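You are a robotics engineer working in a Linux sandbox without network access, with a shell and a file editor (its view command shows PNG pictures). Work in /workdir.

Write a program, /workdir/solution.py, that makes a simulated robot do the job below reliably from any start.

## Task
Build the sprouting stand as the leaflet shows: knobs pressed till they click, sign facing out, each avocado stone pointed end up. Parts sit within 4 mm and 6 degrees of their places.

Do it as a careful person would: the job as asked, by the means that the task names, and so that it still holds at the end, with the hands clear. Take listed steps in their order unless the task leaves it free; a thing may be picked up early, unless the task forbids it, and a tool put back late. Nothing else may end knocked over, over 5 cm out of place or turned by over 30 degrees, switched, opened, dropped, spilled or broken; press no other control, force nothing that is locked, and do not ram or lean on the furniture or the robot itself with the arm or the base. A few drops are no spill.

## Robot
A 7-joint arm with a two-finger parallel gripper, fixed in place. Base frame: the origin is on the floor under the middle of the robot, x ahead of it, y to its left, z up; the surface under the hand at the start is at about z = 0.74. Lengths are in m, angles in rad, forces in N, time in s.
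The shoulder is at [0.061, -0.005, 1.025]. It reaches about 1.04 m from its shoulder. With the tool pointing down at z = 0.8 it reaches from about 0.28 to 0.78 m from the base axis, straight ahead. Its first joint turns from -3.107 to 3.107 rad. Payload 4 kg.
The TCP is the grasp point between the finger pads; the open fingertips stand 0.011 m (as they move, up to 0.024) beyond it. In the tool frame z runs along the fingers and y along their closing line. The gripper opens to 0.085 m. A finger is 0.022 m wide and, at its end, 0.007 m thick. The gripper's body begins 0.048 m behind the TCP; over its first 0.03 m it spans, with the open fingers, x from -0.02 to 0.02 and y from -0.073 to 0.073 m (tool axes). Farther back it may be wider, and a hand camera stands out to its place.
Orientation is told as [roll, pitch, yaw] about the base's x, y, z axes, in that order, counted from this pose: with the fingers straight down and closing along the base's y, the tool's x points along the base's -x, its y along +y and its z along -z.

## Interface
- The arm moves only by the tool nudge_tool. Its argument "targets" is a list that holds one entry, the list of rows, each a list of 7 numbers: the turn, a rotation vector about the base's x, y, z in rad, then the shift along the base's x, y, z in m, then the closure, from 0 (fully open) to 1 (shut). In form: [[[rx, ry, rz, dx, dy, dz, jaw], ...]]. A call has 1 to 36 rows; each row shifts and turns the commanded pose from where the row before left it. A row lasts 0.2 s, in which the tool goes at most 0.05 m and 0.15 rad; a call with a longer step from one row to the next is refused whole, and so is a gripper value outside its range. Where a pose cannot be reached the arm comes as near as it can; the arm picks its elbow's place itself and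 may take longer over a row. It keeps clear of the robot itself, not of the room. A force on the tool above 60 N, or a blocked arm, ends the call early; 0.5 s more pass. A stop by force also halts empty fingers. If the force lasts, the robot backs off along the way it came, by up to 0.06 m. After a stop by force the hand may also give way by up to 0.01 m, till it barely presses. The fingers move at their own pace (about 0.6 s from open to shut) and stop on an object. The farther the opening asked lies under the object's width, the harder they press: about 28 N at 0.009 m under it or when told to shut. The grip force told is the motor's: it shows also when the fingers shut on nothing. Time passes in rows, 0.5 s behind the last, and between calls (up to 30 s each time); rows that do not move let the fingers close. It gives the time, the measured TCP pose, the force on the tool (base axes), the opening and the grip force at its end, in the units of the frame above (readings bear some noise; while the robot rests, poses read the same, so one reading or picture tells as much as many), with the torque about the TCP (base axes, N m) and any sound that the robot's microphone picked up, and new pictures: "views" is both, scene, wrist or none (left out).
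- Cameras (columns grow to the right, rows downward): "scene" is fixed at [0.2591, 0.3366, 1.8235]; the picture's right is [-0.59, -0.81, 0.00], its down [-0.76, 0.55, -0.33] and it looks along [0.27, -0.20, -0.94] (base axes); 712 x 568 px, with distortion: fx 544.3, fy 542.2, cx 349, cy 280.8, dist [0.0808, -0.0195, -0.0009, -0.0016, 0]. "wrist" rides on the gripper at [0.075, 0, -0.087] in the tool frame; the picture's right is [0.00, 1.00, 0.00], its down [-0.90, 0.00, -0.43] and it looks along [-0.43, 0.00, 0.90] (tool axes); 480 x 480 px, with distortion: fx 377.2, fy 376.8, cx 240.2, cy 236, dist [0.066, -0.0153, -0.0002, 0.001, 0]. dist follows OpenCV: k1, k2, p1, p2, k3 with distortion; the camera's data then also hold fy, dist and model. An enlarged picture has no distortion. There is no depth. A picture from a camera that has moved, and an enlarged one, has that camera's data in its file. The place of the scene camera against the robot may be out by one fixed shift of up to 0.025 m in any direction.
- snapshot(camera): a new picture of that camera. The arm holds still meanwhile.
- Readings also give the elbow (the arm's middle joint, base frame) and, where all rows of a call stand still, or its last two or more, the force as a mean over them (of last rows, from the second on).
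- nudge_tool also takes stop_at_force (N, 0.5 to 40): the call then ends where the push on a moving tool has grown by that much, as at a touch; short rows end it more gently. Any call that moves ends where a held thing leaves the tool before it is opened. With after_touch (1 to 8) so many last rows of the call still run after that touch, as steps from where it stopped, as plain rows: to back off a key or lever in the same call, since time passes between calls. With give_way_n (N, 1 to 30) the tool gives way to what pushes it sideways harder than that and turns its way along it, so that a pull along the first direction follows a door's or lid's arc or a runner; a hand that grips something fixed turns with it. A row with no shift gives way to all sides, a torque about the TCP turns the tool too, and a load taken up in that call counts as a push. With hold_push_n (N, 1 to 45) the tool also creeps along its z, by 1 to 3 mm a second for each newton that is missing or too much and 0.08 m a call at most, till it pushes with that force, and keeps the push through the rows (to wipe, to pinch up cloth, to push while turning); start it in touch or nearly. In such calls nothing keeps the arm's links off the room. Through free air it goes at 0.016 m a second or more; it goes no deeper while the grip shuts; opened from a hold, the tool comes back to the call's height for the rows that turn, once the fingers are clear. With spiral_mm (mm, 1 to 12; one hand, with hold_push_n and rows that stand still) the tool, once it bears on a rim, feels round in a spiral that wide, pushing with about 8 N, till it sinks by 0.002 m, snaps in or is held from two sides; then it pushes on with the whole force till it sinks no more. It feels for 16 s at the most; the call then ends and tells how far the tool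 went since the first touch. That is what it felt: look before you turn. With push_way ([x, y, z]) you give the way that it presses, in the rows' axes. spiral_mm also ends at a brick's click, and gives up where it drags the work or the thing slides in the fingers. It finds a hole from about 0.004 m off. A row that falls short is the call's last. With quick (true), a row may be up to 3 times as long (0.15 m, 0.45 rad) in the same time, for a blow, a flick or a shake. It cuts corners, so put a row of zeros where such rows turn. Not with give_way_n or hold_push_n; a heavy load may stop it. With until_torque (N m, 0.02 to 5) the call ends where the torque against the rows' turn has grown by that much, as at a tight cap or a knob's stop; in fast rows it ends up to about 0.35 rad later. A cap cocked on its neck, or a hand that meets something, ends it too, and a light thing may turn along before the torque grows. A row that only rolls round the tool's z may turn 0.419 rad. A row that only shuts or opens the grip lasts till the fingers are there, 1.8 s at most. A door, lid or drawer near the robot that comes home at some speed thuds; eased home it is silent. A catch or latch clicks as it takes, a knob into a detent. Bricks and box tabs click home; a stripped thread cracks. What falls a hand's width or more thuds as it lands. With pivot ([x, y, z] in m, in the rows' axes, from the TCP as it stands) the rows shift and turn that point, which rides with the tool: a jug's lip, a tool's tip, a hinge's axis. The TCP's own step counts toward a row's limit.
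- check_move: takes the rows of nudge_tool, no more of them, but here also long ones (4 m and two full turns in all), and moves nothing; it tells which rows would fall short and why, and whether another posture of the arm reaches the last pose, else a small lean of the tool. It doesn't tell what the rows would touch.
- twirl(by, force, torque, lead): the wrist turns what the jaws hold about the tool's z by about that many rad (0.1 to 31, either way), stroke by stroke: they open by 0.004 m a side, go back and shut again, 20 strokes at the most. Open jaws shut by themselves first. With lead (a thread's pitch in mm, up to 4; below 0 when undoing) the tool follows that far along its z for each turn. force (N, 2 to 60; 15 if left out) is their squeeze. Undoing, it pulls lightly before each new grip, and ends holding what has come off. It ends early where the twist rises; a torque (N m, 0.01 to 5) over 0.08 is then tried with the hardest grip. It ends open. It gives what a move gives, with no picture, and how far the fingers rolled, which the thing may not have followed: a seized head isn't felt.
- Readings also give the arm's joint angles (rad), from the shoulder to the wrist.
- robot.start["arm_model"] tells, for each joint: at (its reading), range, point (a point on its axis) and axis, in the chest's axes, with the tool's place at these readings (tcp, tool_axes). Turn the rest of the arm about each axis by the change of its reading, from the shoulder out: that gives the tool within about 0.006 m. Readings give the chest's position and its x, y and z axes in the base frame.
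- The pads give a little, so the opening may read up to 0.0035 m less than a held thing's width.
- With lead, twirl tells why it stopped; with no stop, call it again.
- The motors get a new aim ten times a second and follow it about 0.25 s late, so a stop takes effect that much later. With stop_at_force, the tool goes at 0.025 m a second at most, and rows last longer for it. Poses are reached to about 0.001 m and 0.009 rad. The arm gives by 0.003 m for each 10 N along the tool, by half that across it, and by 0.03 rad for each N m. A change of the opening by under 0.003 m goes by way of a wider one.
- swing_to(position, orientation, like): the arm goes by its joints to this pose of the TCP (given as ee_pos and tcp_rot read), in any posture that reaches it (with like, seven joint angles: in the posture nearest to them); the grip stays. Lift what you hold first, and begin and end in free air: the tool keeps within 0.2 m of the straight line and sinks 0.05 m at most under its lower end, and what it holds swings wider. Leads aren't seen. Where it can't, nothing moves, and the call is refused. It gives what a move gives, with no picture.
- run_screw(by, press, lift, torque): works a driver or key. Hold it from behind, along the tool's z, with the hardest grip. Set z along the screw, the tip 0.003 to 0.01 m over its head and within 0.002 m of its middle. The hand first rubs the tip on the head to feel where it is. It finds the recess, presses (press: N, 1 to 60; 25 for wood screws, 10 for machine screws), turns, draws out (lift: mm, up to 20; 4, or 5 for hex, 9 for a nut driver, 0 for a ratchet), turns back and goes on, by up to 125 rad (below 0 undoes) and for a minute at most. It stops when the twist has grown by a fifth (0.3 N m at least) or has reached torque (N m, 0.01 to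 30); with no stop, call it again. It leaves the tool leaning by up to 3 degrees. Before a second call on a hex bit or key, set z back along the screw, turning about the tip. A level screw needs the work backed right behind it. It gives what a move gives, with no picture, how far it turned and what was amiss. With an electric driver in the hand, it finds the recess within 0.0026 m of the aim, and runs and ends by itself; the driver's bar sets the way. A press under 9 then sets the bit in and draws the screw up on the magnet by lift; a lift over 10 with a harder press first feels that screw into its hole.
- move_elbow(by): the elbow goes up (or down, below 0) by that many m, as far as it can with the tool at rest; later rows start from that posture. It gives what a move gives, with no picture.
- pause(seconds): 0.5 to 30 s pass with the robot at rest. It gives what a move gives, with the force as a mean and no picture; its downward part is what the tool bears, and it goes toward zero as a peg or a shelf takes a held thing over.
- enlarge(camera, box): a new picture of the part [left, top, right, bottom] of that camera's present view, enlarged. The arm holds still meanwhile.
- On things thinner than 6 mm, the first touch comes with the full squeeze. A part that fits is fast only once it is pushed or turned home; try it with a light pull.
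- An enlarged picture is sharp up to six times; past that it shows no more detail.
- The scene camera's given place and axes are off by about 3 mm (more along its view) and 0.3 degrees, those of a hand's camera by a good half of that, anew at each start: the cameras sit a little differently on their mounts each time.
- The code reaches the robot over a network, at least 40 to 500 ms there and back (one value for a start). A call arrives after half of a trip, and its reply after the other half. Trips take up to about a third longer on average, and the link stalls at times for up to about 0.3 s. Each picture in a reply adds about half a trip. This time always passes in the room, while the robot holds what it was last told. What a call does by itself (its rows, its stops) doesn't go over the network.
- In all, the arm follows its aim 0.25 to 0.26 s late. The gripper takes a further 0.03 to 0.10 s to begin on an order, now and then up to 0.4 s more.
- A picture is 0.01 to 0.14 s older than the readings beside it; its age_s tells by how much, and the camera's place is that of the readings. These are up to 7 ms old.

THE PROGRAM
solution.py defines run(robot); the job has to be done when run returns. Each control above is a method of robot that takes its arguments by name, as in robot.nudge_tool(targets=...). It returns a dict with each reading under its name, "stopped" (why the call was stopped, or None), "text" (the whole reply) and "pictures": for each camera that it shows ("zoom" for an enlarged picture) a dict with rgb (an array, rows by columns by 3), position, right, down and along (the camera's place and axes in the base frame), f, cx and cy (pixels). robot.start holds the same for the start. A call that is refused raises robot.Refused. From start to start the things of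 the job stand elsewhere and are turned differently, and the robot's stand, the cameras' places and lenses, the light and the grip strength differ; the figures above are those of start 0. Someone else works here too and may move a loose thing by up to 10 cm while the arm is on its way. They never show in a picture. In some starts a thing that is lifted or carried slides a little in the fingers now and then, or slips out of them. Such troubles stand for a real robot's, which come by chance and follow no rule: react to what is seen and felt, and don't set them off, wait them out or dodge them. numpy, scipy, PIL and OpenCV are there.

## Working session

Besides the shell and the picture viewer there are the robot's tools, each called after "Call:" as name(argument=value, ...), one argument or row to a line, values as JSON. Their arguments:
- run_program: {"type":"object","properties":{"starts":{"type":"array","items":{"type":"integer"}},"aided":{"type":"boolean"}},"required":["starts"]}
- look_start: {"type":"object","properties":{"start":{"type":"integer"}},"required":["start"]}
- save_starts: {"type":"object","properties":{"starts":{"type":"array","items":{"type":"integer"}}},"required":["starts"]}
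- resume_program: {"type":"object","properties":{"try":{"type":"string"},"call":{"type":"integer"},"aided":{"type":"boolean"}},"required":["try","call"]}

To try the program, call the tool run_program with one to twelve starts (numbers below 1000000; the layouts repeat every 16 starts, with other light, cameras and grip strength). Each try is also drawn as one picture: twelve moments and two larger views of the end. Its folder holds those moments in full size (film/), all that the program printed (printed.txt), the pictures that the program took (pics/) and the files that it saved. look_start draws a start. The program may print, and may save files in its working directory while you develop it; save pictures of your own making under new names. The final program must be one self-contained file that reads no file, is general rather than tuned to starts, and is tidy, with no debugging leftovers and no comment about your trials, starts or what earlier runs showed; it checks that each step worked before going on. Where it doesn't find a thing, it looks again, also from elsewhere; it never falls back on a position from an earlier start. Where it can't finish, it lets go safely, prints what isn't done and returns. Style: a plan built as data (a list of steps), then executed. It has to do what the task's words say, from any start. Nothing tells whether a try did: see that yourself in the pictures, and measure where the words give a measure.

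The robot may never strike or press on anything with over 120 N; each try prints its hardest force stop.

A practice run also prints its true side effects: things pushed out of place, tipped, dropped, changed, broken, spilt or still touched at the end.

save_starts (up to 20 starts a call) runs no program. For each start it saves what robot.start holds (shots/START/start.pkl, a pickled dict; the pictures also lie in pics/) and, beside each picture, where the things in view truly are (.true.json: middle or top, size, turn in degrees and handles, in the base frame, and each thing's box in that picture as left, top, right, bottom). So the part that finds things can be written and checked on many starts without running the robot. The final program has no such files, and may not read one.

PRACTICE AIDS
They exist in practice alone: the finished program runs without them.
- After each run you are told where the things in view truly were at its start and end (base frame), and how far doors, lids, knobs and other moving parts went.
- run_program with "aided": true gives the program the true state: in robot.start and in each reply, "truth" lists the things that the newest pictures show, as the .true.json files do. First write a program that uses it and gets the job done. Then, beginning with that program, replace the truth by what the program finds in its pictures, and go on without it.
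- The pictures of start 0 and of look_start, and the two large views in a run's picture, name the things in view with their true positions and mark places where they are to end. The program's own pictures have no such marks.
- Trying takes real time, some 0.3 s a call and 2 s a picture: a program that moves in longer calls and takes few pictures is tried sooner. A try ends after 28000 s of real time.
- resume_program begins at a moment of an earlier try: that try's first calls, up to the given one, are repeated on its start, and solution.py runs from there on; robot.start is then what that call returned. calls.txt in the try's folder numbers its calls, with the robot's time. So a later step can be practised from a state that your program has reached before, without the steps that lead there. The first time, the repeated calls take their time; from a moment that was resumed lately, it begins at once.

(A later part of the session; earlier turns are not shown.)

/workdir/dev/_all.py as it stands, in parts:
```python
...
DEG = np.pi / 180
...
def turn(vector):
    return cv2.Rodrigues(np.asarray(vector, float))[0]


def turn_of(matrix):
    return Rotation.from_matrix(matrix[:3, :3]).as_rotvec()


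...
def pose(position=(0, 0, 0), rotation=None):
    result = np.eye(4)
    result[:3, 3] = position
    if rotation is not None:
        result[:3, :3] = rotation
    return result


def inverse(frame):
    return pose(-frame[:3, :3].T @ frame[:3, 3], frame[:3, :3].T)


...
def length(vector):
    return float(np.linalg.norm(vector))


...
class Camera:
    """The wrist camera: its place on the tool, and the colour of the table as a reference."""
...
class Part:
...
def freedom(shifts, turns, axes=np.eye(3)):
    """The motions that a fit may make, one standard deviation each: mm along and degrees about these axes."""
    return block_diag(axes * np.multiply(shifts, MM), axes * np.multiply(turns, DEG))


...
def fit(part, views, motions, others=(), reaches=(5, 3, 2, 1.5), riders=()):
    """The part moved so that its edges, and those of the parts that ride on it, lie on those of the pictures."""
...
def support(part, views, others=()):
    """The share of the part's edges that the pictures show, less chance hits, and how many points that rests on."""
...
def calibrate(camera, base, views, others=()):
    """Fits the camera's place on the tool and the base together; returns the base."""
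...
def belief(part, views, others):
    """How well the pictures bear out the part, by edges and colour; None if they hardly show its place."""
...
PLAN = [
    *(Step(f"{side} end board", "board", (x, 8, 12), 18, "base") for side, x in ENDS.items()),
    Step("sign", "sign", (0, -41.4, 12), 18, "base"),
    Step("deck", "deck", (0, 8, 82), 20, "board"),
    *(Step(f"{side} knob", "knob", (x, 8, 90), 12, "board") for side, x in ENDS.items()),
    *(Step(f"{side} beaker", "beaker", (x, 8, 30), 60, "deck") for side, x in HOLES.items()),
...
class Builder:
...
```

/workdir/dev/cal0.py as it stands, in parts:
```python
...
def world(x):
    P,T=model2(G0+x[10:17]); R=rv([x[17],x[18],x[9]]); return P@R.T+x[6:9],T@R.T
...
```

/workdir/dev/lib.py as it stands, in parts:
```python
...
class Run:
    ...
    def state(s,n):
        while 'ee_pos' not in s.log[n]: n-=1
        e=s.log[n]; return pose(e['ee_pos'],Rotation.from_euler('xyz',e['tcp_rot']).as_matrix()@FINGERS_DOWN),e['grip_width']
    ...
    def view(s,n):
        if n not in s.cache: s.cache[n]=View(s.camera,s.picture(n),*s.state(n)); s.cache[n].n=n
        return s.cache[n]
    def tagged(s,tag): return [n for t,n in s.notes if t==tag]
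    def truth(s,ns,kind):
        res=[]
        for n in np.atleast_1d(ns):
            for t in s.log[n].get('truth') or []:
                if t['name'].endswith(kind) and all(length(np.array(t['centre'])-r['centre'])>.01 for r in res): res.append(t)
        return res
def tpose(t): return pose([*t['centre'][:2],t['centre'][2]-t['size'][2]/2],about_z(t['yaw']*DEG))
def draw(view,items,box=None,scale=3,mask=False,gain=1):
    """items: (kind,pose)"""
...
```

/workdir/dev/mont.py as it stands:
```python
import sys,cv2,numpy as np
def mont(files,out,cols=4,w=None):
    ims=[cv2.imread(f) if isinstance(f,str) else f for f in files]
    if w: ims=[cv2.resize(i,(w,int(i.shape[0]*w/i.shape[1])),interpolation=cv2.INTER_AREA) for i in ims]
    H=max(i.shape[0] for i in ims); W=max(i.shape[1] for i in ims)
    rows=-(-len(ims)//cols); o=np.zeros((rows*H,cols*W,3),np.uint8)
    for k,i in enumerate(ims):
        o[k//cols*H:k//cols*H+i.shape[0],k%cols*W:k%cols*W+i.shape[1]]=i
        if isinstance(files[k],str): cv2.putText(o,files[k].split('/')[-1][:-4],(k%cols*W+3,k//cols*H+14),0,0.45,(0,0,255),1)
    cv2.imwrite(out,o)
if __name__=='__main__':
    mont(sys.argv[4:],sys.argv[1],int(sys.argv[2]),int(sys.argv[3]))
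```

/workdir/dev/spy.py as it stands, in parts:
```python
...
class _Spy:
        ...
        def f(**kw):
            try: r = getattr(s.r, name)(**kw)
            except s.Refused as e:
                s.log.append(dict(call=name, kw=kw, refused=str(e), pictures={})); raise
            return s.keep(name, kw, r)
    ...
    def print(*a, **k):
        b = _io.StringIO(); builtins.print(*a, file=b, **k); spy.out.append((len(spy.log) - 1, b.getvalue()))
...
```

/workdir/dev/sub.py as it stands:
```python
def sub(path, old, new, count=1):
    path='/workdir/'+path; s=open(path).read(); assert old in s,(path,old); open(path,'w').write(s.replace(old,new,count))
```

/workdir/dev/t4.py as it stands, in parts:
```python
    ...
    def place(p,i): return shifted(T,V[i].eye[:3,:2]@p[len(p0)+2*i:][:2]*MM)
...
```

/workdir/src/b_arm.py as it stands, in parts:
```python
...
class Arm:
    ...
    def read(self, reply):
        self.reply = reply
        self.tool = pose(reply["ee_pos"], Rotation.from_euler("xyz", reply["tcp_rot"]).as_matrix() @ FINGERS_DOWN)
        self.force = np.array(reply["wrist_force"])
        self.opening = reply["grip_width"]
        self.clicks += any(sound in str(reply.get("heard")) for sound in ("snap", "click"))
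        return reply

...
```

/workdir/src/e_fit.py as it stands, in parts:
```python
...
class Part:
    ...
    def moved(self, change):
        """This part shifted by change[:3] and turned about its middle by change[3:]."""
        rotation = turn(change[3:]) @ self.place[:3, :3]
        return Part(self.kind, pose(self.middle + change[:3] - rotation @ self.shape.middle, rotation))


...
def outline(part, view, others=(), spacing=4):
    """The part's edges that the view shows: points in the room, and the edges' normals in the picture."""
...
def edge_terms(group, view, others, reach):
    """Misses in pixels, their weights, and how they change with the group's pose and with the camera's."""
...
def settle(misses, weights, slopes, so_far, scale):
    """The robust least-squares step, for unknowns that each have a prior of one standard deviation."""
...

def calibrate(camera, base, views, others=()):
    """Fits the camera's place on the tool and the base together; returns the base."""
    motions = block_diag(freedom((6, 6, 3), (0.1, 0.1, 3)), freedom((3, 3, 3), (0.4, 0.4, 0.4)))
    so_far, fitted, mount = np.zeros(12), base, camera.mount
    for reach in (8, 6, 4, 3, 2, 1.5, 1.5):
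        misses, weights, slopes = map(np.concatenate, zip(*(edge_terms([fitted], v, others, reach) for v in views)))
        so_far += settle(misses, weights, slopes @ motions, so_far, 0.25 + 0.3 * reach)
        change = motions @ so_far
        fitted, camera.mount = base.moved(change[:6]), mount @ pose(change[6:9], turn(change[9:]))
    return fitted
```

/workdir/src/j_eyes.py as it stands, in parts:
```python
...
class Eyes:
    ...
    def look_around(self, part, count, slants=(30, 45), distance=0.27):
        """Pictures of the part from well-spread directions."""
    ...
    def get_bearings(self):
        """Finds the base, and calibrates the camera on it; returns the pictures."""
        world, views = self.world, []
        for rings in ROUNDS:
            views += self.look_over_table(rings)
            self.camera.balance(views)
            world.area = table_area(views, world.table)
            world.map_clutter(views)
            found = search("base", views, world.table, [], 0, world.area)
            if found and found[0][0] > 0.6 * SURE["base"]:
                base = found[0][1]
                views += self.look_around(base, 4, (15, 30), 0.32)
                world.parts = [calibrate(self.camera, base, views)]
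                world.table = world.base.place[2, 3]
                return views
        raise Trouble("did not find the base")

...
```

Call:
run_program(
  starts=[28],
  aided=true,
)

```text
start 28: the program ran to its end; ended at 776 s after 299 calls; force stops 0; side effects: sprout base is still touched; picture: runs/013_start28/film.png
truly, at the start (base frame, m): slotted oak base middle [0.417, 0.181, 0.755], turned 14.0 degrees; end board middle [0.467, 0.554, 0.79], turned -18.0 degrees; end board middle [0.515, 0.539, 0.79], turned -18.0 degrees; chalk sign middle [0.418, 0.57, 0.774], turned -108.0 degrees; holed deck middle [0.689, 0.303, 0.757], turned -104.0 degrees; clear beaker middle [0.54, -0.061, 0.786], turned 66.0 degrees; sprouting collar middle [0.717, -0.124, 0.75], turned -64.0 degrees; avocado stone middle [0.452, 0.423, 0.767], turned -88.0 degrees; clear beaker middle [0.524, 0.328, 0.786], turned 137.0 degrees; sprouting collar middle [0.671, -0.034, 0.75], turned -100.0 degrees; avocado stone middle [0.518, 0.425, 0.767], turned -88.0 degrees; clear beaker middle [0.522, 0.034, 0.786], turned 61.0 degrees; sprouting collar middle [0.867, -0.069, 0.75], turned 126.0 degrees; avocado stone middle [0.627, 0.576, 0.763], turned 70.0 degrees; wooden knob middle [0.399, -0.027, 0.75], turned -35.0 degrees; wooden knob middle [0.441, 0.04, 0.75], turned -95.0 degrees
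truly, at the end (base frame, m): slotted oak base middle [0.28, 0.147, 0.755], turned 16.0 degrees; end board middle [0.163, 0.121, 0.797], turned 16.0 degrees; end board middle [0.509, 0.543, 0.761], turned -27.0 degrees; chalk sign middle [0.418, 0.57, 0.774], turned -108.0 degrees; holed deck middle [0.689, 0.303, 0.757], turned -104.0 degrees; clear beaker middle [0.54, -0.061, 0.786], turned 66.0 degrees; sprouting collar middle [0.717, -0.124, 0.75], turned -64.0 degrees; avocado stone middle [0.452, 0.423, 0.767], turned -88.0 degrees; clear beaker middle [0.524, 0.328, 0.786], turned 137.0 degrees; sprouting collar middle [0.671, -0.034, 0.75], turned -100.0 degrees; avocado stone middle [0.518, 0.425, 0.767], turned -88.0 degrees; clear beaker middle [0.522, 0.034, 0.786], turned 61.0 degrees; sprouting collar middle [0.867, -0.069, 0.75], turned 126.0 degrees; avocado stone middle [0.627, 0.576, 0.763], turned 70.0 degrees; wooden knob middle [0.399, -0.027, 0.75], turned -35.0 degrees; wooden knob middle [0.441, 0.04, 0.75], turned -95.0 degrees
Not done: right end board, sign, deck, left knob, right knob, middle beaker, left beaker, right beaker, middle collar, left collar, right collar, middle stone, left stone, right stone
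```

```bash
cd /workdir; cut -c1-190 runs/013_start28/out.txt | head -90
```

```text
[23]    search base 0 0.55@418,181,753t0 12.0s
[34] survey [v3 v5 v7..]
[34]    search deck 0 0.56@688,304,758t3 0.10@710,300,746t2 6.9s
[34]    search rack 0 0.44@465,555,748t0 4.2s
[34]    search sign 0 0.24@660,-418,773t0 0.16@413,558,773t0 0.13@201,-1,773t0 0.11@200,40,773t0 0.09@200,148,773t0 1.2s
[34]    belief sign(513.7,541.5,773.3 y72.0 t0.0) 0.00
[34]    belief sign(417.8,572.0,773.3 y-107.9 t0.0) 0.30
[34] examine sign(417.8,572.0,773.3 y-107.9 t0.0) True
[38]    belief sign(418.2,570.6,773.2 y-108.4 t0.0) 0.41
[38]    search sign 0 0.35@418,571,773t0 0.5s
[38]   read_sign sign(418.2,570.6,773.2 y-108.4 t0.0) [v36 v38] -> 0.88  0.0s
[38]    search board 0 0.47@514,538,789t0 0.40@467,555,789t0 0.17@454,601,789t0 0.11@495,585,789t0 7.6s
[38]    belief board(513.8,538.5,789.3 y160.7 t0.0) 0.47
[38]    belief board(466.9,555.0,789.3 y161.3 t0.0) 0.40
[38]    belief board(417.5,572.0,789.3 y163.2 t0.0) 0.13
[38]    search collar 0 0.55@868,-68,749t0 0.31@671,-34,749t0 0.31@717,-124,749t0 0.13@924,-370,749t0 0.13@866,-252,749t0 2.0s
[38]    search stone 0 0.62@627,577,763t0 0.52@517,425,768t0 0.52@452,423,767t0 0.19@540,206,765t0 0.16@576,-422,766t0 1.8s
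[38]    search knob 0 0.63@399,-27,750t0 0.59@442,40,750t0 0.34@887,-262,750t0 0.31@630,-350,750t0 0.29@826,-408,750t0 1.0s
[38]    search beaker 0 0.42@540,-60,785t0 0.40@523,328,785t0 0.39@522,34,785t0 0.18@707,373,785t0 0.15@658,147,785t0 3.4s
[38] work_on left end board
[38] pick_up Move(0.2 board(466.9,555.0,789.3 y161.3 t0.0) w55.8 lean-5)
[42]    belief board(468.5,553.2,789.2 y161.8 t0.0) 0.53
[42]   relocate board(466.9,555.0,789.3 y161.3 t0.0) [v42] [] -> True board(468.5,553.2,789.2 y161.8 t0.0) 0.1s
[48] insert left end board [-120.    8.   12.]
[51]   load board(297.7,160.9,833.5 y-166.1 t0.2) shift [-0.3 -0.3  0.4] turn [0.1 0.3 0. ] support 0.54 202
[51]    belief base(415.3,181.4,754.4 y13.9 t0.1) 0.43
[51]   relocate base(416.7,181.6,754.2 y13.7 t0.1) [v51] [board(297.7,160.9,833.5 y-166.1 t0.2)] -> True base(415.3,181.4,754.4 y13.9 t0.1) 0.1s
[51]   aim_at left end board [296.8 160.4 751.5] v51 -> [296.8 160.4 751.5]  0.0s
[56]    belief board(296.5,160.1,795.5 y-165.7 t0.2) 0.08
[56] left end board: the board is not in its seat
[56] free_hand 
[58] survey 
[80] review [v60 v62 v64..]
[80]    belief base(416.4,181.6,754.5 y13.7 t0.1) 0.47
[80]   relocate base(415.3,181.4,754.4 y13.9 t0.1) [v60 v62 v64..] -> True base(416.4,181.6,754.5 y13.7 t0.1) 0.8s
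[80]    belief deck(688.3,303.9,757.7 y75.8 t3.0) 0.57
[80]    belief rack(465.2,555.3,747.8 y161.8 t0.0) 0.58
[80]    belief sign(417.6,570.6,773.2 y-107.9 t0.0) 0.24
[80]    belief board(514.1,538.4,789.3 y161.1 t0.0) 0.51
[80]    belief collar(867.7,-68.6,749.3 y0.0 t0.0) 0.54
[80]    belief collar(671.3,-34.0,749.5 y0.0 t0.0) 0.49
[80]    belief collar(717.6,-124.0,749.4 y-0.0 t0.0) 0.48
[80]    belief stone(626.9,577.1,762.7 y-0.0 t0.0) 0.52
[80]    belief stone(517.4,425.4,767.5 y0.0 t0.0) 0.57
[80]    belief stone(451.6,422.8,767.4 y0.0 t0.0) 0.52
[80]    belief knob(398.9,-26.8,749.7 y-0.0 t0.0) 0.59
[80]    belief knob(440.9,40.5,749.7 y-0.0 t0.0) 0.56
[80]    belief beaker(540.0,-60.3,785.2 y0.0 t0.0) 0.38
[80]    belief beaker(523.1,328.2,785.3 y-0.0 t0.0) 0.42
[80]    belief beaker(521.8,34.3,785.2 y0.0 t0.0) 0.32
[80]    search board 0 0.18@446,585,789t0 0.18@480,573,789t0 0.16@530,553,789t0 0.16@466,555,789t0 0.14@413,138,789t0 12.4s
[80]    belief board(298.2,160.3,796.5 y13.8 t0.1) 0.44
[80]    belief board(528.2,215.2,796.3 y13.2 t0.1) 0.07
[80]    belief board(514.1,538.3,789.3 y161.2 t0.0) 0.42
[80]    belief board(464.2,554.9,789.3 y160.4 t0.0) 0.18
[80]    belief board(417.2,570.8,789.3 y162.4 t0.0) 0.16
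[80] examine board(298.2,160.3,796.5 y13.8 t0.1) False
[86]    belief board(298.4,160.6,797.7 y14.0 t0.8) 0.29
[86]    search board 0 0.13@288,161,789t0 1.8s
[86]    search board 1 0.18@300,159,799t4 0.17@285,150,797t1 0.12@304,168,812t2 0.08@273,173,782t2 7.2s
[86]    search board 2 0.20@287,133,778t89 0.18@308,161,779t168 0.15@298,144,796t91 17.5s
[86] examine board(464.2,554.9,789.3 y160.4 t0.0) False
[92]    belief board(463.7,554.1,789.7 y158.9 t1.6) 0.08
[92]    search board 0 0.23@474,522,789t0 0.16@453,567,789t0 0.13@446,527,789t0 0.10@493,552,789t0 3.3s
[92]    search board 1 0.31@485,576,756t90 0.28@460,527,783t7 0.22@449,530,798t3 0.20@456,573,770t85 0.15@498,539,799t1 8.6s
[92]    search board 2 0.43@470,574,758t94 0.39@469,542,778t89 0.38@486,578,788t147 0.34@482,520,761t89 0.29@434,535,784t161 34.6s
[92] work_on left end board
[92] pick_up Move(0.3 board(514.1,538.4,789.3 y161.1 t0.0) w55.8 lean-10)
[95]    belief board(516.2,537.9,789.3 y161.2 t0.0) 0.55
[95]   relocate board(514.1,538.4,789.3 y161.1 t0.0) [v95] [] -> True board(516.2,537.9,789.3 y161.2 t0.0) 0.1s
[100] insert left end board [-120.    8.   12.]
[103]   load board(300.7,162.1,835.2 y-166.5 t4.2) shift [ 0.7 -0.3 -0.6] turn [-0.   3.8 -0.1] support 0.50 208
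[103]    belief base(415.5,181.5,754.7 y13.9 t0.1) 0.51
[103]   relocate base(416.4,181.6,754.5 y13.7 t0.1) [v103] [board(300.7,162.1,835.2 y-166.5 t4.2)] -> True base(415.5,181.5,754.7 y13.9 t0.1) 0.2s
[103]   aim_at left end board [297.1 160.5 751.8] v103 -> [297.1 160.5 751.8]  0.0s
[112]   load board(299.2,161.0,836.2 y-166.0 t4.3) shift [ 2.5 -0.1 -2.1] turn [0.  4.8 0. ] support 0.51 216
[112]    belief base(414.6,181.5,754.8 y13.9 t0.1) 0.45
[112]   relocate base(415.5,181.5,754.7 y13.9 t0.1) [v112] [board(299.2,161.0,836.2 y-166.0 t4.3)] -> True base(414.6,181.5,754.8 y13.9 t0.1) 0.2s
[112]   aim_at left end board [296.2 160.3 752.1] v112 -> [296.2 160.3 752.1]  0.0s
[120]   load board(294.9,158.9,834.0 y-166.0 t3.5) shift [ 0.2  0.1 -0.4] turn [-0.   3.7 -0. ] support 0.49 220
[120]    belief base(413.4,182.2,754.8 y14.3 t0.1) 0.13
[120]    search base 0 0.31@298,142,755t0 1.4s
[120]    belief base(298.5,142.2,754.7 y15.8 t0.0) 0.22
[120]   relocate base(414.6,181.5,754.8 y13.9 t0.1) [v120] [board(294.9,158.9,834.0 y-166.0 t3.5)] -> False  1.6s
[122]   load board(292.1,158.1,913.4 y-165.9 t5.4) shift [-2.7 -0.4  2.8] turn [-0.  2. -0.] support 0.26 218
[122]    belief base(415.0,178.1,754.8 y12.6 t0.1) 0.03
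[122]    search base 0 0.27@313,177,755t0 1.3s
[122]    belief base(313.1,177.1,754.7 y7.7 t0.0) 0.27
[122]   relocate base(414.6,181.5,754.8 y13.9 t0.1) [v122] [board(292.1,158.1,913.4 y-165.9 t5.4)] -> False  1.4s
[124]   load board(284.3,156.1,1009.4 y-166.0 t10.9) shift [-5.2  0.3  6.1] turn [ 0.   5.3 -0. ] support 0.22 221
```

View /workdir/runs/013_start28/film.png

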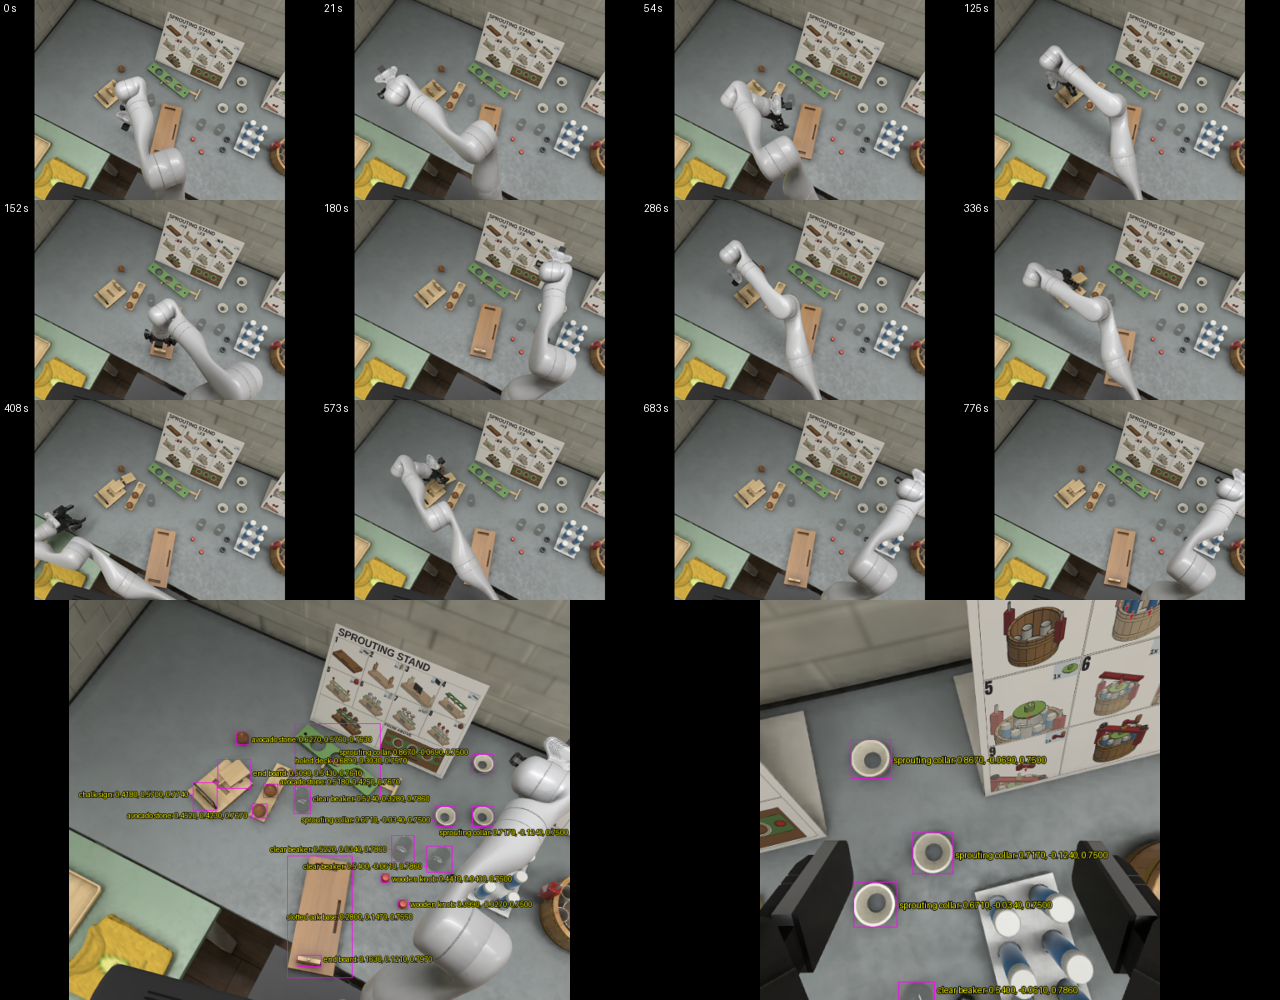

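```bash
cd /workdir/dev; export OMP_NUM_THREADS=1 OPENBLAS_NUM_THREADS=1; cat >> lib.py <<'E'
class FakeRobot:
    def __init__(s,start): s.start=start
def restore(r,n,name=None):
    """Builder with the state of the last note at or before call n"""
    note=[x for x in r.notes if x[1]<=n and (name is None or x[0]==name)][-1]; st=note[2]
    b=Builder(FakeRobot(r.log[0])); w=b.world; w.table,w.area=st['table'],st['area']
    w.parts=[Part(k,p.copy(),None if i is None else PLAN[i]) for k,p,i in st['parts']]
    r.camera.mount,r.camera.grey=st['mount'].copy(),st['grey']; b.eyes.camera=r.camera
    b.pilot.load=st['load'] and Part(st['load'][0],st['load'][1].copy())
    b.arm.tool,b.arm.opening=r.state(note[1]); b.arm.aim=b.arm.tool.copy()
    return b
def shots(r,a=0,b=1e9): return [n for n in r.files if a<=n<=b]
def nearest_truth(r,n,part):
    for m in range(n,max(n-3,-1),-1):
        c=[t for t in r.log[m].get('truth') or [] if t['name'].endswith(part.kind)]
        if c: return min(c,key=lambda t:length(part.middle-t['centre']))
E
cat > a.py <<'E'
from lib import *
r=Run('013_start28'); b=restore(r,34); ns=shots(r,0,34); V=[r.view(n) for n in ns]
m0=Camera().mount
def dm(m): d=inverse(m0)@m; return np.r_[d[:3,3]*1e3,turn_of(d)/DEG]
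print(dm(r.camera.mount),b.world.base.middle*1e3,r.truth(ns,'base'))
def per(base):
    for v in V:
        s=support(base,[v])
        if s[1]>30: f=fit(base,[v],freedom((6,6,.01),(.01,.01,3))); print(v.n,(f.middle-base.middle)[:2]*1e3,np.round(s,2),end=' | ')
    print()
per(b.world.base)
base=b.world.base
for i in range(3):
    base=calibrate(r.camera,base,V); print(dm(r.camera.mount),base.middle*1e3); per(base)
for n in ns[:3]+[42,51]:
    p=r.log[n]['pictures']['wrist']; T,_=r.state(n); E=pose(p['position'],np.c_[p['right'],p['down'],p['along']]); print(n,dm(inverse(T)@E),p.get('age_s'))
E
python a.py
```

```text
[-0.91  3.15 -0.12  0.29 -0.06 -0.13] [416.65 181.61 754.23] [{'name': 'slotted oak base', 'centre': [0.417, 0.181, 0.755], 'size': [0.284, 0.112, 0.03], 'yaw': 14.0, 'tilt': 0, 'foot_top_z': [0.74, 0.77]}]
5 [0.46 0.29] [  0.48 165.  ] | 7 [ 0.3  -0.19] [  0.6 336. ] | 9 [0.01 0.23] [  0.54 337.  ] | 11 [ 0.27 -0.6 ] [ 0.53 90.  ] | 17 [-0.15 -0.85] [  0.42 123.  ] | 19 [-1.06 -0.45] [  0.28 110.  ] | 26 [0.41 0.12] [  0.54 538.  ] | 28 [-0.15  0.17] [  0.51 376.  ] | 30 [0.37 0.04] [  0.49 443.  ] | 34 [-0.02 -0.25] [  0.49 381.  ] | 
[-0.9   3.67 -0.1   0.36 -0.08 -0.13] [416.6  181.73 754.14]
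5 [0.53 0.32] [  0.48 165.  ] | 7 [ 0.33 -0.18] [  0.6 336. ] | 9 [0.   0.24] [  0.54 337.  ] | 11 [ 0.22 -0.58] [ 0.54 90.  ] | 17 [-0.05 -0.84] [  0.42 122.  ] | 19 [-0.92 -0.49] [  0.3 110. ] | 26 [0.16 0.06] [  0.54 538.  ] | 28 [-0.13  0.17] [  0.51 376.  ] | 30 [0.56 0.1 ] [  0.48 443.  ] | 34 [-0.06 -0.27] [  0.49 381.  ] | 
[-0.97  4.   -0.07  0.41 -0.08 -0.13] [416.56 181.8  754.07]
5 [0.6  0.31] [  0.48 165.  ] | 7 [ 0.36 -0.17] [  0.6 336. ] | 9 [0.   0.24] [  0.54 337.  ] | 11 [ 0.18 -0.6 ] [ 0.53 90.  ] | 17 [-0.01 -0.76] [  0.42 122.  ] | 19 [-0.8  -0.47] [  0.32 110.  ] | 26 [0.1  0.05] [  0.53 538.  ] | 28 [-0.1   0.18] [  0.51 376.  ] | 30 [0.66 0.12] [  0.48 443.  ] | 34 [-0.06 -0.27] [  0.49 381.  ] | 
[-1.01  4.03 -0.05  0.42 -0.07 -0.13] [416.56 181.81 754.09]
5 [0.63 0.3 ] [  0.48 165.  ] | 7 [ 0.37 -0.17] [  0.6 336. ] | 9 [0.   0.24] [  0.54 337.  ] | 11 [ 0.17 -0.61] [ 0.53 90.  ] | 17 [ 0.01 -0.68] [  0.41 122.  ] | 19 [-0.76 -0.43] [  0.33 110.  ] | 26 [0.15 0.06] [  0.54 538.  ] | 28 [-0.11  0.17] [  0.51 376.  ] | 30 [0.64 0.11] [  0.48 443.  ] | 34 [-0.04 -0.27] [  0.49 381.  ] | 
3 [-0.62 -0.78  0.24  0.    0.06  0.01] 0.02
5 [-0.02 -1.24  0.12 -0.07 -0.04 -0.05] 0.049
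7 [ 0.42 -1.16  0.41  0.01 -0.07 -0.02] 0.032
42 [ 0.44  0.78  0.41  0.09  0.05 -0.01] 0.031
51 [ 0.41 -0.98 -0.5   0.05  0.01 -0.05] 0.041
```

```bash
cd /workdir/dev; export OMP_NUM_THREADS=1 OPENBLAS_NUM_THREADS=1; cat > a.py <<'E'
from lib import *
m0=Camera().mount
def dm(m): d=inverse(m0)@m; return np.r_[d[:3,3]*1e3,turn_of(d)/DEG]
for pat in('010_start18','013_start28'):
  r=Run(pat)
  for n in shots(r)[:20]:
    p=r.log[n]['pictures']['wrist']; T,_=r.state(n); E=pose(p['position'],np.c_[p['right'],p['down'],p['along']]); e=r.log[n-1]
    print(n,dm(inverse(T)@E),p.get('age_s'),len(e['kw'].get('targets',[[]])[0]),(np.abs(np.array(e['kw']['targets'][0])[-4:,3:6]).max(1)*1e3).round())
print(r.log[3]['pictures'],r.log[2])
E
python a.py
```

```text
3 [ 0.63  0.34  0.11 -0.03 -0.    0.03] 0.031 3 [0. 0. 0.]
5 [ 0.5   0.47  0.23 -0.01 -0.14  0.06] 0.026 7 [32. 32.  0.  0.]
7 [ 0.18  0.23  0.29  0.05 -0.04  0.14] 0.035 7 [31. 30.  0.  0.]
9 [ 0.25  0.51  0.04  0.08 -0.07  0.13] 0.034 7 [24. 24.  0.  0.]
11 [-0.34  0.19  0.28  0.11 -0.07  0.06] 0.032 7 [26. 27.  0.  0.]
13 [-0.71  0.71  0.2   0.1  -0.07  0.05] 0.028 12 [34. 35.  0.  0.]
15 [-0.57  0.83  0.02  0.04  0.02  0.09] 0.047 8 [23. 24.  0.  0.]
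17 [-0.11  0.86  0.46  0.08 -0.02  0.06] 0.043 8 [30. 30.  0.  0.]
19 [0.2  0.75 0.36 0.11 0.01 0.01] 0.035 8 [32. 32.  0.  0.]
21 [ 0.4   0.69 -0.03  0.04 -0.06 -0.02] 0.027 8 [32. 31.  0.  0.]
23 [ 0.67  0.11  0.05  0.02 -0.03  0.04] 0.035 21 [18. 18.  0.  0.]
25 [ 0.16  0.31  0.08 -0.02  0.05  0.13] 0.04 10 [9. 9. 0. 0.]
27 [-0.4   0.86  0.41  0.05 -0.04  0.04] 0.03 10 [27. 36.  0.  0.]
29 [-0.27  0.31  0.3   0.05 -0.07  0.13] 0.032 10 [10. 12.  0.  0.]
31 [-0.62 -0.81  0.12  0.1  -0.02  0.02] 0.035 10 [15. 20.  0.  0.]
33 [-0.34  0.31  0.41  0.09 -0.02  0.05] 0.022 20 [34. 34. 34.  0.]
39 [-0.39  0.25 -0.16  0.05 -0.08  0.06] 0.027 18 [38. 38. 38.  0.]
47 [-1.03  0.16  0.35  0.2  -0.06  0.07] 0.046 12 [47. 47. 47.  0.]
54 [-0.81 -0.15 -0.07  0.03 -0.07  0.  ] 0.034 11 [29. 44. 44.  0.]
63 [-0.06  0.73  0.26  0.14 -0.02  0.03] 0.025 13 [48. 48. 48.  0.]
3 [-0.62 -0.78  0.24  0.    0.06  0.01] 0.02 3 [0. 0. 0.]
5 [-0.02 -1.24  0.12 -0.07 -0.04 -0.05] 0.049 7 [30. 30.  0.  0.]
7 [ 0.42 -1.16  0.41  0.01 -0.07 -0.02] 0.032 7 [30. 29.  0.  0.]
9 [ 1.03 -0.83  0.07  0.01 -0.01  0.04] 0.028 7 [24. 22.  0.  0.]
11 [ 1.   -0.48  0.42  0.01 -0.03  0.01] 0.044 7 [27. 28.  0.  0.]
13 [ 1.03 -0.84 -0.13  0.05 -0.06 -0.04] 0.027 11 [30. 29.  0.  0.]
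15 [ 0.89 -0.68  0.25  0.08  0.01 -0.02] 0.024 8 [25. 24.  0.  0.]
17 [ 0.32 -0.88  0.29  0.02 -0.06 -0.02] 0.031 8 [24. 25.  0.  0.]
19 [ 0.48 -1.26  0.03  0.06  0.03 -0.05] 0.035 8 [28. 29.  0.  0.]
21 [ 0.03 -1.07  0.21  0.05  0.05  0.04] 0.036 8 [30. 30.  0.  0.]
23 [-0.11 -1.03  0.2   0.03 -0.   -0.  ] 0.036 8 [30. 30.  0.  0.]
26 [-0.93 -0.74 -0.05  0.04  0.08  0.02] 0.041 5 [21. 21.  0.  0.]
28 [ 0.22 -0.92 -0.38  0.01  0.   -0.04] 0.023 13 [20. 23.  0.  0.]
30 [-0.96 -0.45 -0.4   0.02  0.04 -0.04] 0.034 13 [5. 6. 0. 0.]
34 [-0.15 -1.19  0.26 -0.02 -0.03 -0.06] 0.038 5 [20. 20.  0.  0.]
36 [-0.18 -1.07  0.76 -0.03 -0.   -0.02] 0.024 16 [28. 27.  0.  0.]
38 [-1.15 -0.    0.26  0.06  0.09  0.05] 0.05 18 [21. 24.  0.  0.]
42 [ 0.44  0.78  0.41  0.09  0.05 -0.01] 0.031 3 [10.  0.  0.]
51 [ 0.41 -0.98 -0.5   0.05  0.01 -0.05] 0.041 26 [12. 12.  0.  0.]
56 [ 0.35 -0.91 -0.23  0.03  0.01  0.05] 0.038 6 [17. 17.  0.  0.]
{'wrist': {'position': array([ 0.38, -0.18,  1.19]), 'right': array([-0.5 , -0.87, -0.  ]), 'down': array([-0.86,  0.49, -0.15]), 'along': array([ 0.13, -0.07, -0.99]), 'f': 377.2, 'cx': 240.2, 'cy': 236.0, 'fy': 376.8, 'dist': array([ 0.07, -0.02, -0.  ,  0.  ,  0.  ]), 'model': 'radial', 'age_s': 0.02}} {'stopped': None, 'clock': 8.8, 'ee_pos': [0.3645, -0.174, 1.0754], 'tcp_rot': [-0.006, 0.595, 2.616], 'wrist_force': [-0.4, 0.2, -0.3], 'mean force': [-0.16, -0.26, -0.05], 'ft_torque': [-0.02, 0.01, 0.02], 'grip_width': 0.0853, 'grasp_force': 0.0, 'joint angles': [-0.464, -0.297, 0.044, 2.176, 0.026, 0.667, -0.03], 'elbow': [-0.0534, 0.0519, 1.4255], "joints allow a turn about the tool's z of": [0.698, -4.538], 'chest position': [0.0, 0.0001, 1.0248], 'chest axes': [[1.0, 0.0, 0.0], [0.0, 1.0, 0.0], [0.0, 0.0, 1.0]], 'truth': [{'name': 'slotted oak base',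 'centre': [0.417, 0.181, 0.755], 'size': [0.284, 0.112, 0.03], 'yaw': 14.0, 'tilt': 0, 'foot_top_z': [0.74, 0.77]}, {'name': 'end board', 'centre': [0.467, 0.554, 0.79], 'size': [0.01, 0.056, 0.09], 'yaw': -18.0, 'tilt': 0, 'foot_top_z': [0.745, 0.835]}, {'name': 'end board', 'centre': [0.515, 0.539, 0.79], 'size': [0.01, 0.056, 0.09], 'yaw': -18.0, 'tilt': 0, 'foot_top_z': [0.745, 0.835]}, {'name': 'chalk sign', 'centre': [0.418, 0.57, 0.774], 'size': [0.08, 0.004, 0.058], 'yaw': -108.0, 'tilt': 0, 'foot_top_z': [0.745, 0.803]}, {'name': 'holed deck', 'centre': [0.689, 0.303, 0.757], 'size': [0.272, 0.058, 0.008], 'yaw': -104.0, 'tilt': 3, 'foot_top_z': [0.745, 0.768]}, {'name': 'clear beaker', 'centre': [0.54, -0.061, 0.786], 'size': [0.044, 0.044, 0.092], 'yaw': 66.0, 'tilt': 0, 'foot_top_z': [0.74, 0.832]}, {'name': 'sprouting collar', 'centre': [0.717, -0.124, 0.75], 'size': [0.054, 0.054, 0.02], 'yaw': -64.0, 'tilt': 0, 'foot_top_z': [0.74, 0.76]}, {'name': 'avocado stone', 'centre': [0.452, 0.423, 0.767], 'size': [0.038, 0.038, 0.046], 'yaw': -88.0, 'tilt': 0, 'foot_top_z': [0.744, 0.791]}, {'name': 'clear beaker', 'centre': [0.524, 0.328, 0.786], 'size': [0.044, 0.044, 0.092], 'yaw': 137.0, 'tilt': 0, 'foot_top_z': [0.74, 0.832]}, {'name': 'sprouting collar', 'centre': [0.671, -0.034, 0.75], 'size': [0.054, 0.054, 0.02], 'yaw': -100.0, 'tilt': 0, 'foot_top_z': [0.74, 0.76]}, {'name': 'avocado stone', 'centre': [0.518, 0.425, 0.767], 'size': [0.038, 0.038, 0.046], 'yaw': -88.0, 'tilt': 0, 'foot_top_z': [0.744, 0.791]}, {'name': 'clear beaker', 'centre': [0.522, 0.034, 0.786], 'size': [0.044, 0.044, 0.092], 'yaw': 61.0, 'tilt': 0, 'foot_top_z': [0.74, 0.832]}, {'name': 'sprouting collar', 'centre': [0.867, -0.069, 0.75], 'size': [0.054, 0.054, 0.02], 'yaw': 126.0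, 'tilt': 0, 'foot_top_z': [0.74, 0.76]}, {'name': 'avocado stone', 'centre': [0.627, 0.576, 0.763], 'size': [0.038, 0.038, 0.046], 'yaw': 70.0, 'tilt': 0, 'foot_top_z': [0.74, 0.787]}, {'name': 'wooden knob', 'centre': [0.399, -0.027, 0.75], 'size': [0.022, 0.022, 0.021], 'yaw': -35.0, 'tilt': 0, 'foot_top_z': [0.74, 0.761]}, {'name': 'wooden knob', 'centre': [0.441, 0.04, 0.75], 'size': [0.022, 0.022, 0.021], 'yaw': -95.0, 'tilt': 0, 'foot_top_z': [0.74, 0.761]}], 'call': 'nudge_tool', 'kw': {'targets': [[[0.001173829790575128, -0.004613633117000718, 0.00022499396193787247, 0.0001472331989559872, -0.0004478209108575437, 0.00010264839838347584, 0.0], [0.0, 0.0, 0.0, 0.0, 0.0, 0.0, 0.0], [0.0, 0.0, 0.0, 0.0, 0.0, 0.0, 0.0]]]}, 'cpu': 0.768822141, 'pictures': {}, 'text': "clock: 8.8\nee_pos: [0.3645, -0.174, 1.0754]\ntcp_rot: [-0.006, 0.595, 2.616]\nwrist_force: [-0.4, 0.2, -0.3]\nmean force: [-0.16, -0.26, -0.05]\nft_torque: [-0.02, 0.01, 0.02]\ngrip_width: 0.0853\ngrasp_force: 0.0\njoint angles: [-0.464, -0.297, 0.044, 2.176, 0.026, 0.667, -0.03]\nelbow: [-0.0534, 0.0519, 1.4255]\njoints allow a turn about the tool's z of: [0.698, -4.538]\nchest position: [0.0, 0.0001, 1.0248]\nchest axes: [[1.0, 0.0, 0.0], [0.0, 1.0, 0.0], [0.0, 0.0, 1.0]]"}
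```

```bash
cd /workdir/dev; export OMP_NUM_THREADS=1 OPENBLAS_NUM_THREADS=1; cat > a.py <<'E'
from lib import *
m0=Camera().mount
def dm(m): d=inverse(m0)@m; return np.r_[d[:3,3]*1e3,turn_of(d)/DEG]
def per(base,V):
    for v in V:
        s=support(base,[v])
        if s[1]>150: f=fit(base,[v],freedom((6,6,.01),(.01,.01,3))); print(v.n,(f.middle-base.middle)[:2]*1e3,end=' ')
    print()
for mode in('tool','pic'):
  for pat,extra in(('013_start28',[51,56]),('010_start18',[39,47]),('010_start20',None)):
    r=Run(pat); ns=shots(r,0,34); extra=extra or r.tagged('hand_board'); ex=extra
    if pat[2]=='0': ex=r.tagged('hand_board')[:1]
    V=[r.view(n) for n in ns+ex]
    if mode=='pic':
        for v in V:
            p=r.log[v.n]['pictures']['wrist']; E=pose(p['position'],Rotation.from_matrix(np.c_[p['right'],p['down'],p['along']]).as_matrix()); v.tool=E@inverse(m0)
    for use in(V[:len(ns)],V):
        r.camera.mount=m0.copy(); t=r.truth(ns,'base')[0]
        base=calibrate(r.camera,Part('base',tpose(t)),use); print(mode,pat,len(use),dm(r.camera.mount),(base.middle-t['centre'])*1e3); per(base,V)
E
python a.py
```

```text
tool 013_start28 15 [-0.9   3.16 -0.12  0.29 -0.06 -0.13] [-0.34  0.61 -0.78]
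5 [0.46 0.3 ] 7 [ 0.3  -0.19] 9 [0.01 0.24] 26 [0.23 0.08] 28 [-0.15  0.18] 30 [0.37 0.04] 34 [-0.03 -0.25] 51 [ 1.32 -0.09] 56 [-1.01  0.17] 
tool 013_start28 17 [-0.61  1.57 -0.41  0.07 -0.05 -0.12] [-0.24  0.3  -0.24]
5 [0.12 0.3 ] 7 [ 0.08 -0.27] 9 [-0.03  0.17] 26 [0.31 0.1 ] 28 [-0.14  0.18] 30 [ 0.02 -0.18] 34 [ 0.16 -0.2 ] 51 [-0.35  0.05] 56 [-0.01  0.37] 
tool 010_start18 16 [ 0.81  1.01  0.38  0.07  0.27 -0.01] [ 0.69  0.38 -0.22]
7 [-0.23  0.51] 9 [ 0.46 -0.04] 13 [-0.1  -0.73] 15 [0.13 0.19] 17 [-0.2   0.12] 23 [-0.02 -0.13] 25 [0.01 0.26] 27 [-0.03 -0.15] 29 [0.05 0.37] 31 [ 0.02 -0.04] 
tool 010_start18 16 [ 0.81  1.01  0.38  0.07  0.27 -0.01] [ 0.69  0.38 -0.22]
7 [-0.23  0.51] 9 [ 0.46 -0.04] 13 [-0.1  -0.73] 15 [0.13 0.19] 17 [-0.2   0.12] 23 [-0.02 -0.13] 25 [0.01 0.26] 27 [-0.03 -0.15] 29 [0.05 0.37] 31 [ 0.02 -0.04] 
tool 010_start20 16 [ 0.86 -0.18 -2.11  0.23  0.14 -0.23] [0.06 0.23 0.22]
5 [0.38 0.26] 7 [0.53 0.12] 9 [0.48 0.28] 23 [-0.17  0.21] 25 [-0.05 -0.3 ] 27 [-0.11  0.06] 29 [0.   0.04] 31 [-0.14 -0.2 ] 40 [-0.32 -0.39] 
tool 010_start20 17 [ 0.35 -0.15 -2.16  0.23  0.23 -0.18] [0.05 0.13 0.18]
5 [0.42 0.27] 7 [0.56 0.  ] 9 [0.45 0.17] 23 [-0.14  0.35] 25 [-0.06 -0.17] 27 [-0.1   0.04] 29 [-0.04  0.05] 31 [-0.14 -0.2 ] 40 [-0.09 -0.08] 
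pic 013_start28 15 [-0.38  3.66  0.02  0.31 -0.09 -0.06] [ 0.48  0.39 -0.18]
5 [0.02 0.34] 7 [0.51 0.11] 9 [ 0.19 -0.01] 26 [-0.09 -0.02] 28 [-0.2   0.01] 30 [-0.03 -0.12] 34 [0.13 0.11] 51 [-0.95 -0.73] 56 [-0.79 -0.48] 
pic 013_start28 17 [-1.14  2.45 -0.29  0.15  0.05 -0.05] [0.5  0.12 0.11]
5 [0.02 0.34] 7 [0.49 0.16] 9 [ 0.3  -0.03] 26 [-0.03 -0.01] 28 [-0.02  0.2 ] 30 [-0.09 -0.26] 34 [0.19 0.24] 51 [-0.28  0.18] 56 [-0.01 -0.  ] 
pic 010_start18 16 [ 2.05  0.62 -0.01 -0.06  0.08 -0.21] [-0.32  0.4   0.03]
7 [0.13 0.63] 9 [0.43 0.35] 13 [-0.04  0.  ] 15 [ 0.01 -0.17] 17 [-0.39 -0.11] 23 [0.32 0.  ] 25 [-0.04 -0.06] 27 [-0.06 -0.03] 29 [ 0.49 -0.04] 31 [-0.11  0.09] 
pic 010_start18 16 [ 2.05  0.62 -0.01 -0.06  0.08 -0.21] [-0.32  0.4   0.03]
7 [0.13 0.63] 9 [0.43 0.35] 13 [-0.04  0.  ] 15 [ 0.01 -0.17] 17 [-0.39 -0.11] 23 [0.32 0.  ] 25 [-0.04 -0.06] 27 [-0.06 -0.03] 29 [ 0.49 -0.04] 31 [-0.11  0.09] 
pic 010_start20 16 [ 0.96  1.48 -2.29  0.4   0.14 -0.2 ] [0.81 0.15 0.49]
5 [0.4  0.06] 7 [0.28 0.03] 9 [0.36 0.46] 23 [ 0.16 -0.03] 25 [-0.04 -0.  ] 27 [-0.09 -0.05] 29 [0.   0.03] 31 [0.07 0.1 ] 40 [-0.76  0.36] 
pic 010_start20 17 [ 0.26 -0.03 -2.51  0.16  0.24 -0.13] [0.87 0.18 0.36]
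5 [ 0.26 -0.05] 7 [ 0.09 -0.29] 9 [0.11 0.01] 23 [ 0.08 -0.06] 25 [0.13 0.08] 27 [ 0.06 -0.05] 29 [0.   0.01] 31 [-0.18  0.07] 40 [-0.12  0.01] 
```

```bash
cd /workdir/dev; export OMP_NUM_THREADS=1 OPENBLAS_NUM_THREADS=1; python - <<'E'
from sub import sub
s=open('/workdir/src/e_fit.py').read(); i=s.index('def calibrate')
open('/workdir/src/e_fit.py','w').write(s[:i]+'''def calibrate(camera, base, views):
    """Fits the camera's place on the tool and the base together, allowing for noisy readings; returns the base."""
    views = [view for view in views if len(outline(base, view)[0]) > 100]
    shared = block_diag(freedom((6, 6, 3), (0.1, 0.1, 3)), freedom((2, 2, 2), (0.25, 0.25, 0.25)))
    noise = freedom((0.15, 0.15, 0.15), (0.04, 0.04, 0.04))
    so_far, fitted, mount = np.zeros(12 + 6 * len(views)), base, camera.mount
    for reach in (10, 8, 6, 4, 3, 2, 2, 2):
        misses, weights, slopes = zip(*(edge_terms([fitted], view, (), reach) for view in views))
        own = block_diag(*(slope[:, 6:] @ noise for slope in slopes))
        so_far += settle(np.concatenate(misses) - own @ so_far[12:], np.concatenate(weights),
                         np.c_[np.vstack(slopes) @ shared, own], so_far, 0.25 + 0.3 * reach)
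        change = shared @ so_far[:12]
        fitted, camera.mount = base.moved(change[:6]), mount @ pose(change[6:9], turn(change[9:]))
    return fitted
''')
sub('src/j_eyes.py','self.look_around(base, 4, (15, 30), 0.32)','self.look_around(base, 5, (10, 30), 0.2)')
E
python a.py | head -12; rm -f ../pics/m1.png; cat > b.py <<'E'
from lib import *
r=Run('013_start28'); b=restore(r,34); V=[r.view(n) for n in shots(r,0,34)+[51,56]]; r.camera.mount=Camera().mount
base=calibrate(r.camera,b.world.base,V); S=Part('board',base.place@pose([-.12,.008,.012]))
ims=[draw(r.view(n),[('board',S.place),('base',base.place)],(0,0,480,480),1) for n in (56,82,84,86,103,112)]
for n in (56,82,84,86):
    f=fit(S,[r.view(n)],freedom((2,2,1),(.5,.5,1)),[base]); print(n,support(f,[r.view(n)],[base]),belief(f,[r.view(n)],[base]),(f.middle-S.middle)*1e3)
mont(ims,'../pics/m1.png',3)
E
python b.py
```

```text
tool 013_start28 15 [-0.56  2.42 -0.03  0.22 -0.06 -0.1 ] [-0.21  0.25 -0.76]
5 [0.53 0.31] 7 [ 0.44 -0.11] 9 [0.2  0.44] 26 [0.05 0.01] 28 [-0.08  0.2 ] 30 [-0.08 -0.01] 34 [ 0.17 -0.25] 51 [-0.87 -0.26] 56 [-0.57  0.24] 
tool 013_start28 17 [-0.26  2.12 -0.4   0.18 -0.08 -0.1 ] [-0.26  0.08 -0.37]
5 [0.51 0.4 ] 7 [ 0.49 -0.06] 9 [0.3 0.5] 26 [0.02 0.08] 28 [0.17 0.29] 30 [ 0.04 -0.18] 34 [ 0.2  -0.22] 51 [-0.44 -0.08] 56 [-0.06  0.28] 
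tool 010_start18 16 [ 1.51  0.75  0.87  0.04  0.17 -0.05] [ 0.66  0.45 -0.92]
7 [-0.32  0.5 ] 9 [0.31 0.04] 13 [ 0.07 -0.7 ] 15 [0.19 0.11] 17 [-0.35 -0.01] 23 [-0.16 -0.17] 25 [0.25 0.17] 27 [-0.1  -0.35] 29 [0.18 0.26] 31 [0.05 0.01] 
tool 010_start18 16 [ 1.51  0.75  0.87  0.04  0.17 -0.05] [ 0.66  0.45 -0.92]
7 [-0.32  0.5 ] 9 [0.31 0.04] 13 [ 0.07 -0.7 ] 15 [0.19 0.11] 17 [-0.35 -0.01] 23 [-0.16 -0.17] 25 [0.25 0.17] 27 [-0.1  -0.35] 29 [0.18 0.26] 31 [0.05 0.01] 
tool 010_start20 16 [ 0.99 -1.79 -2.17 -0.03  0.14 -0.2 ] [ 0.15  0.17 -0.68]
5 [-0.03  0.33] 7 [ 0.1  -0.03] 9 [ 0.14 -0.15] 23 [-0.28 -0.  ] 25 [ 0.06 -0.24] 27 [-0.18 -0.16] 29 [-0.05  0.34] 31 [-0.22 -0.15] 40 [-0.17 -0.78] 
tool 010_start20 17 [ 0.82 -1.08 -1.97  0.07  0.16 -0.16] [ 0.14  0.08 -0.79]
5 [0.1  0.37] 7 [0.18 0.  ] 9 [ 0.16 -0.12] 23 [-0.28  0.22] 25 [-0.02 -0.14] 27 [-0.3  -0.22] 29 [-0.08  0.32] 31 [-0.14 -0.14] 40 [-0.22 -0.3 ] 
56 (np.float64(0.5532383078553533), 144) 0.08313690418591375 [-0.9  -0.53 -1.37]
82 (np.float64(0.6064455646103465), 121) 0.14084118303792198 [-0.07  0.18 -0.18]
84 (np.float64(0.5563353127857156), 118) 0.15960439301229545 [-0.09 -0.52 -0.58]
86 (np.float64(0.5689502491071416), 118) 0.5689502491071416 [ 0.64 -0.05 -0.38]
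```

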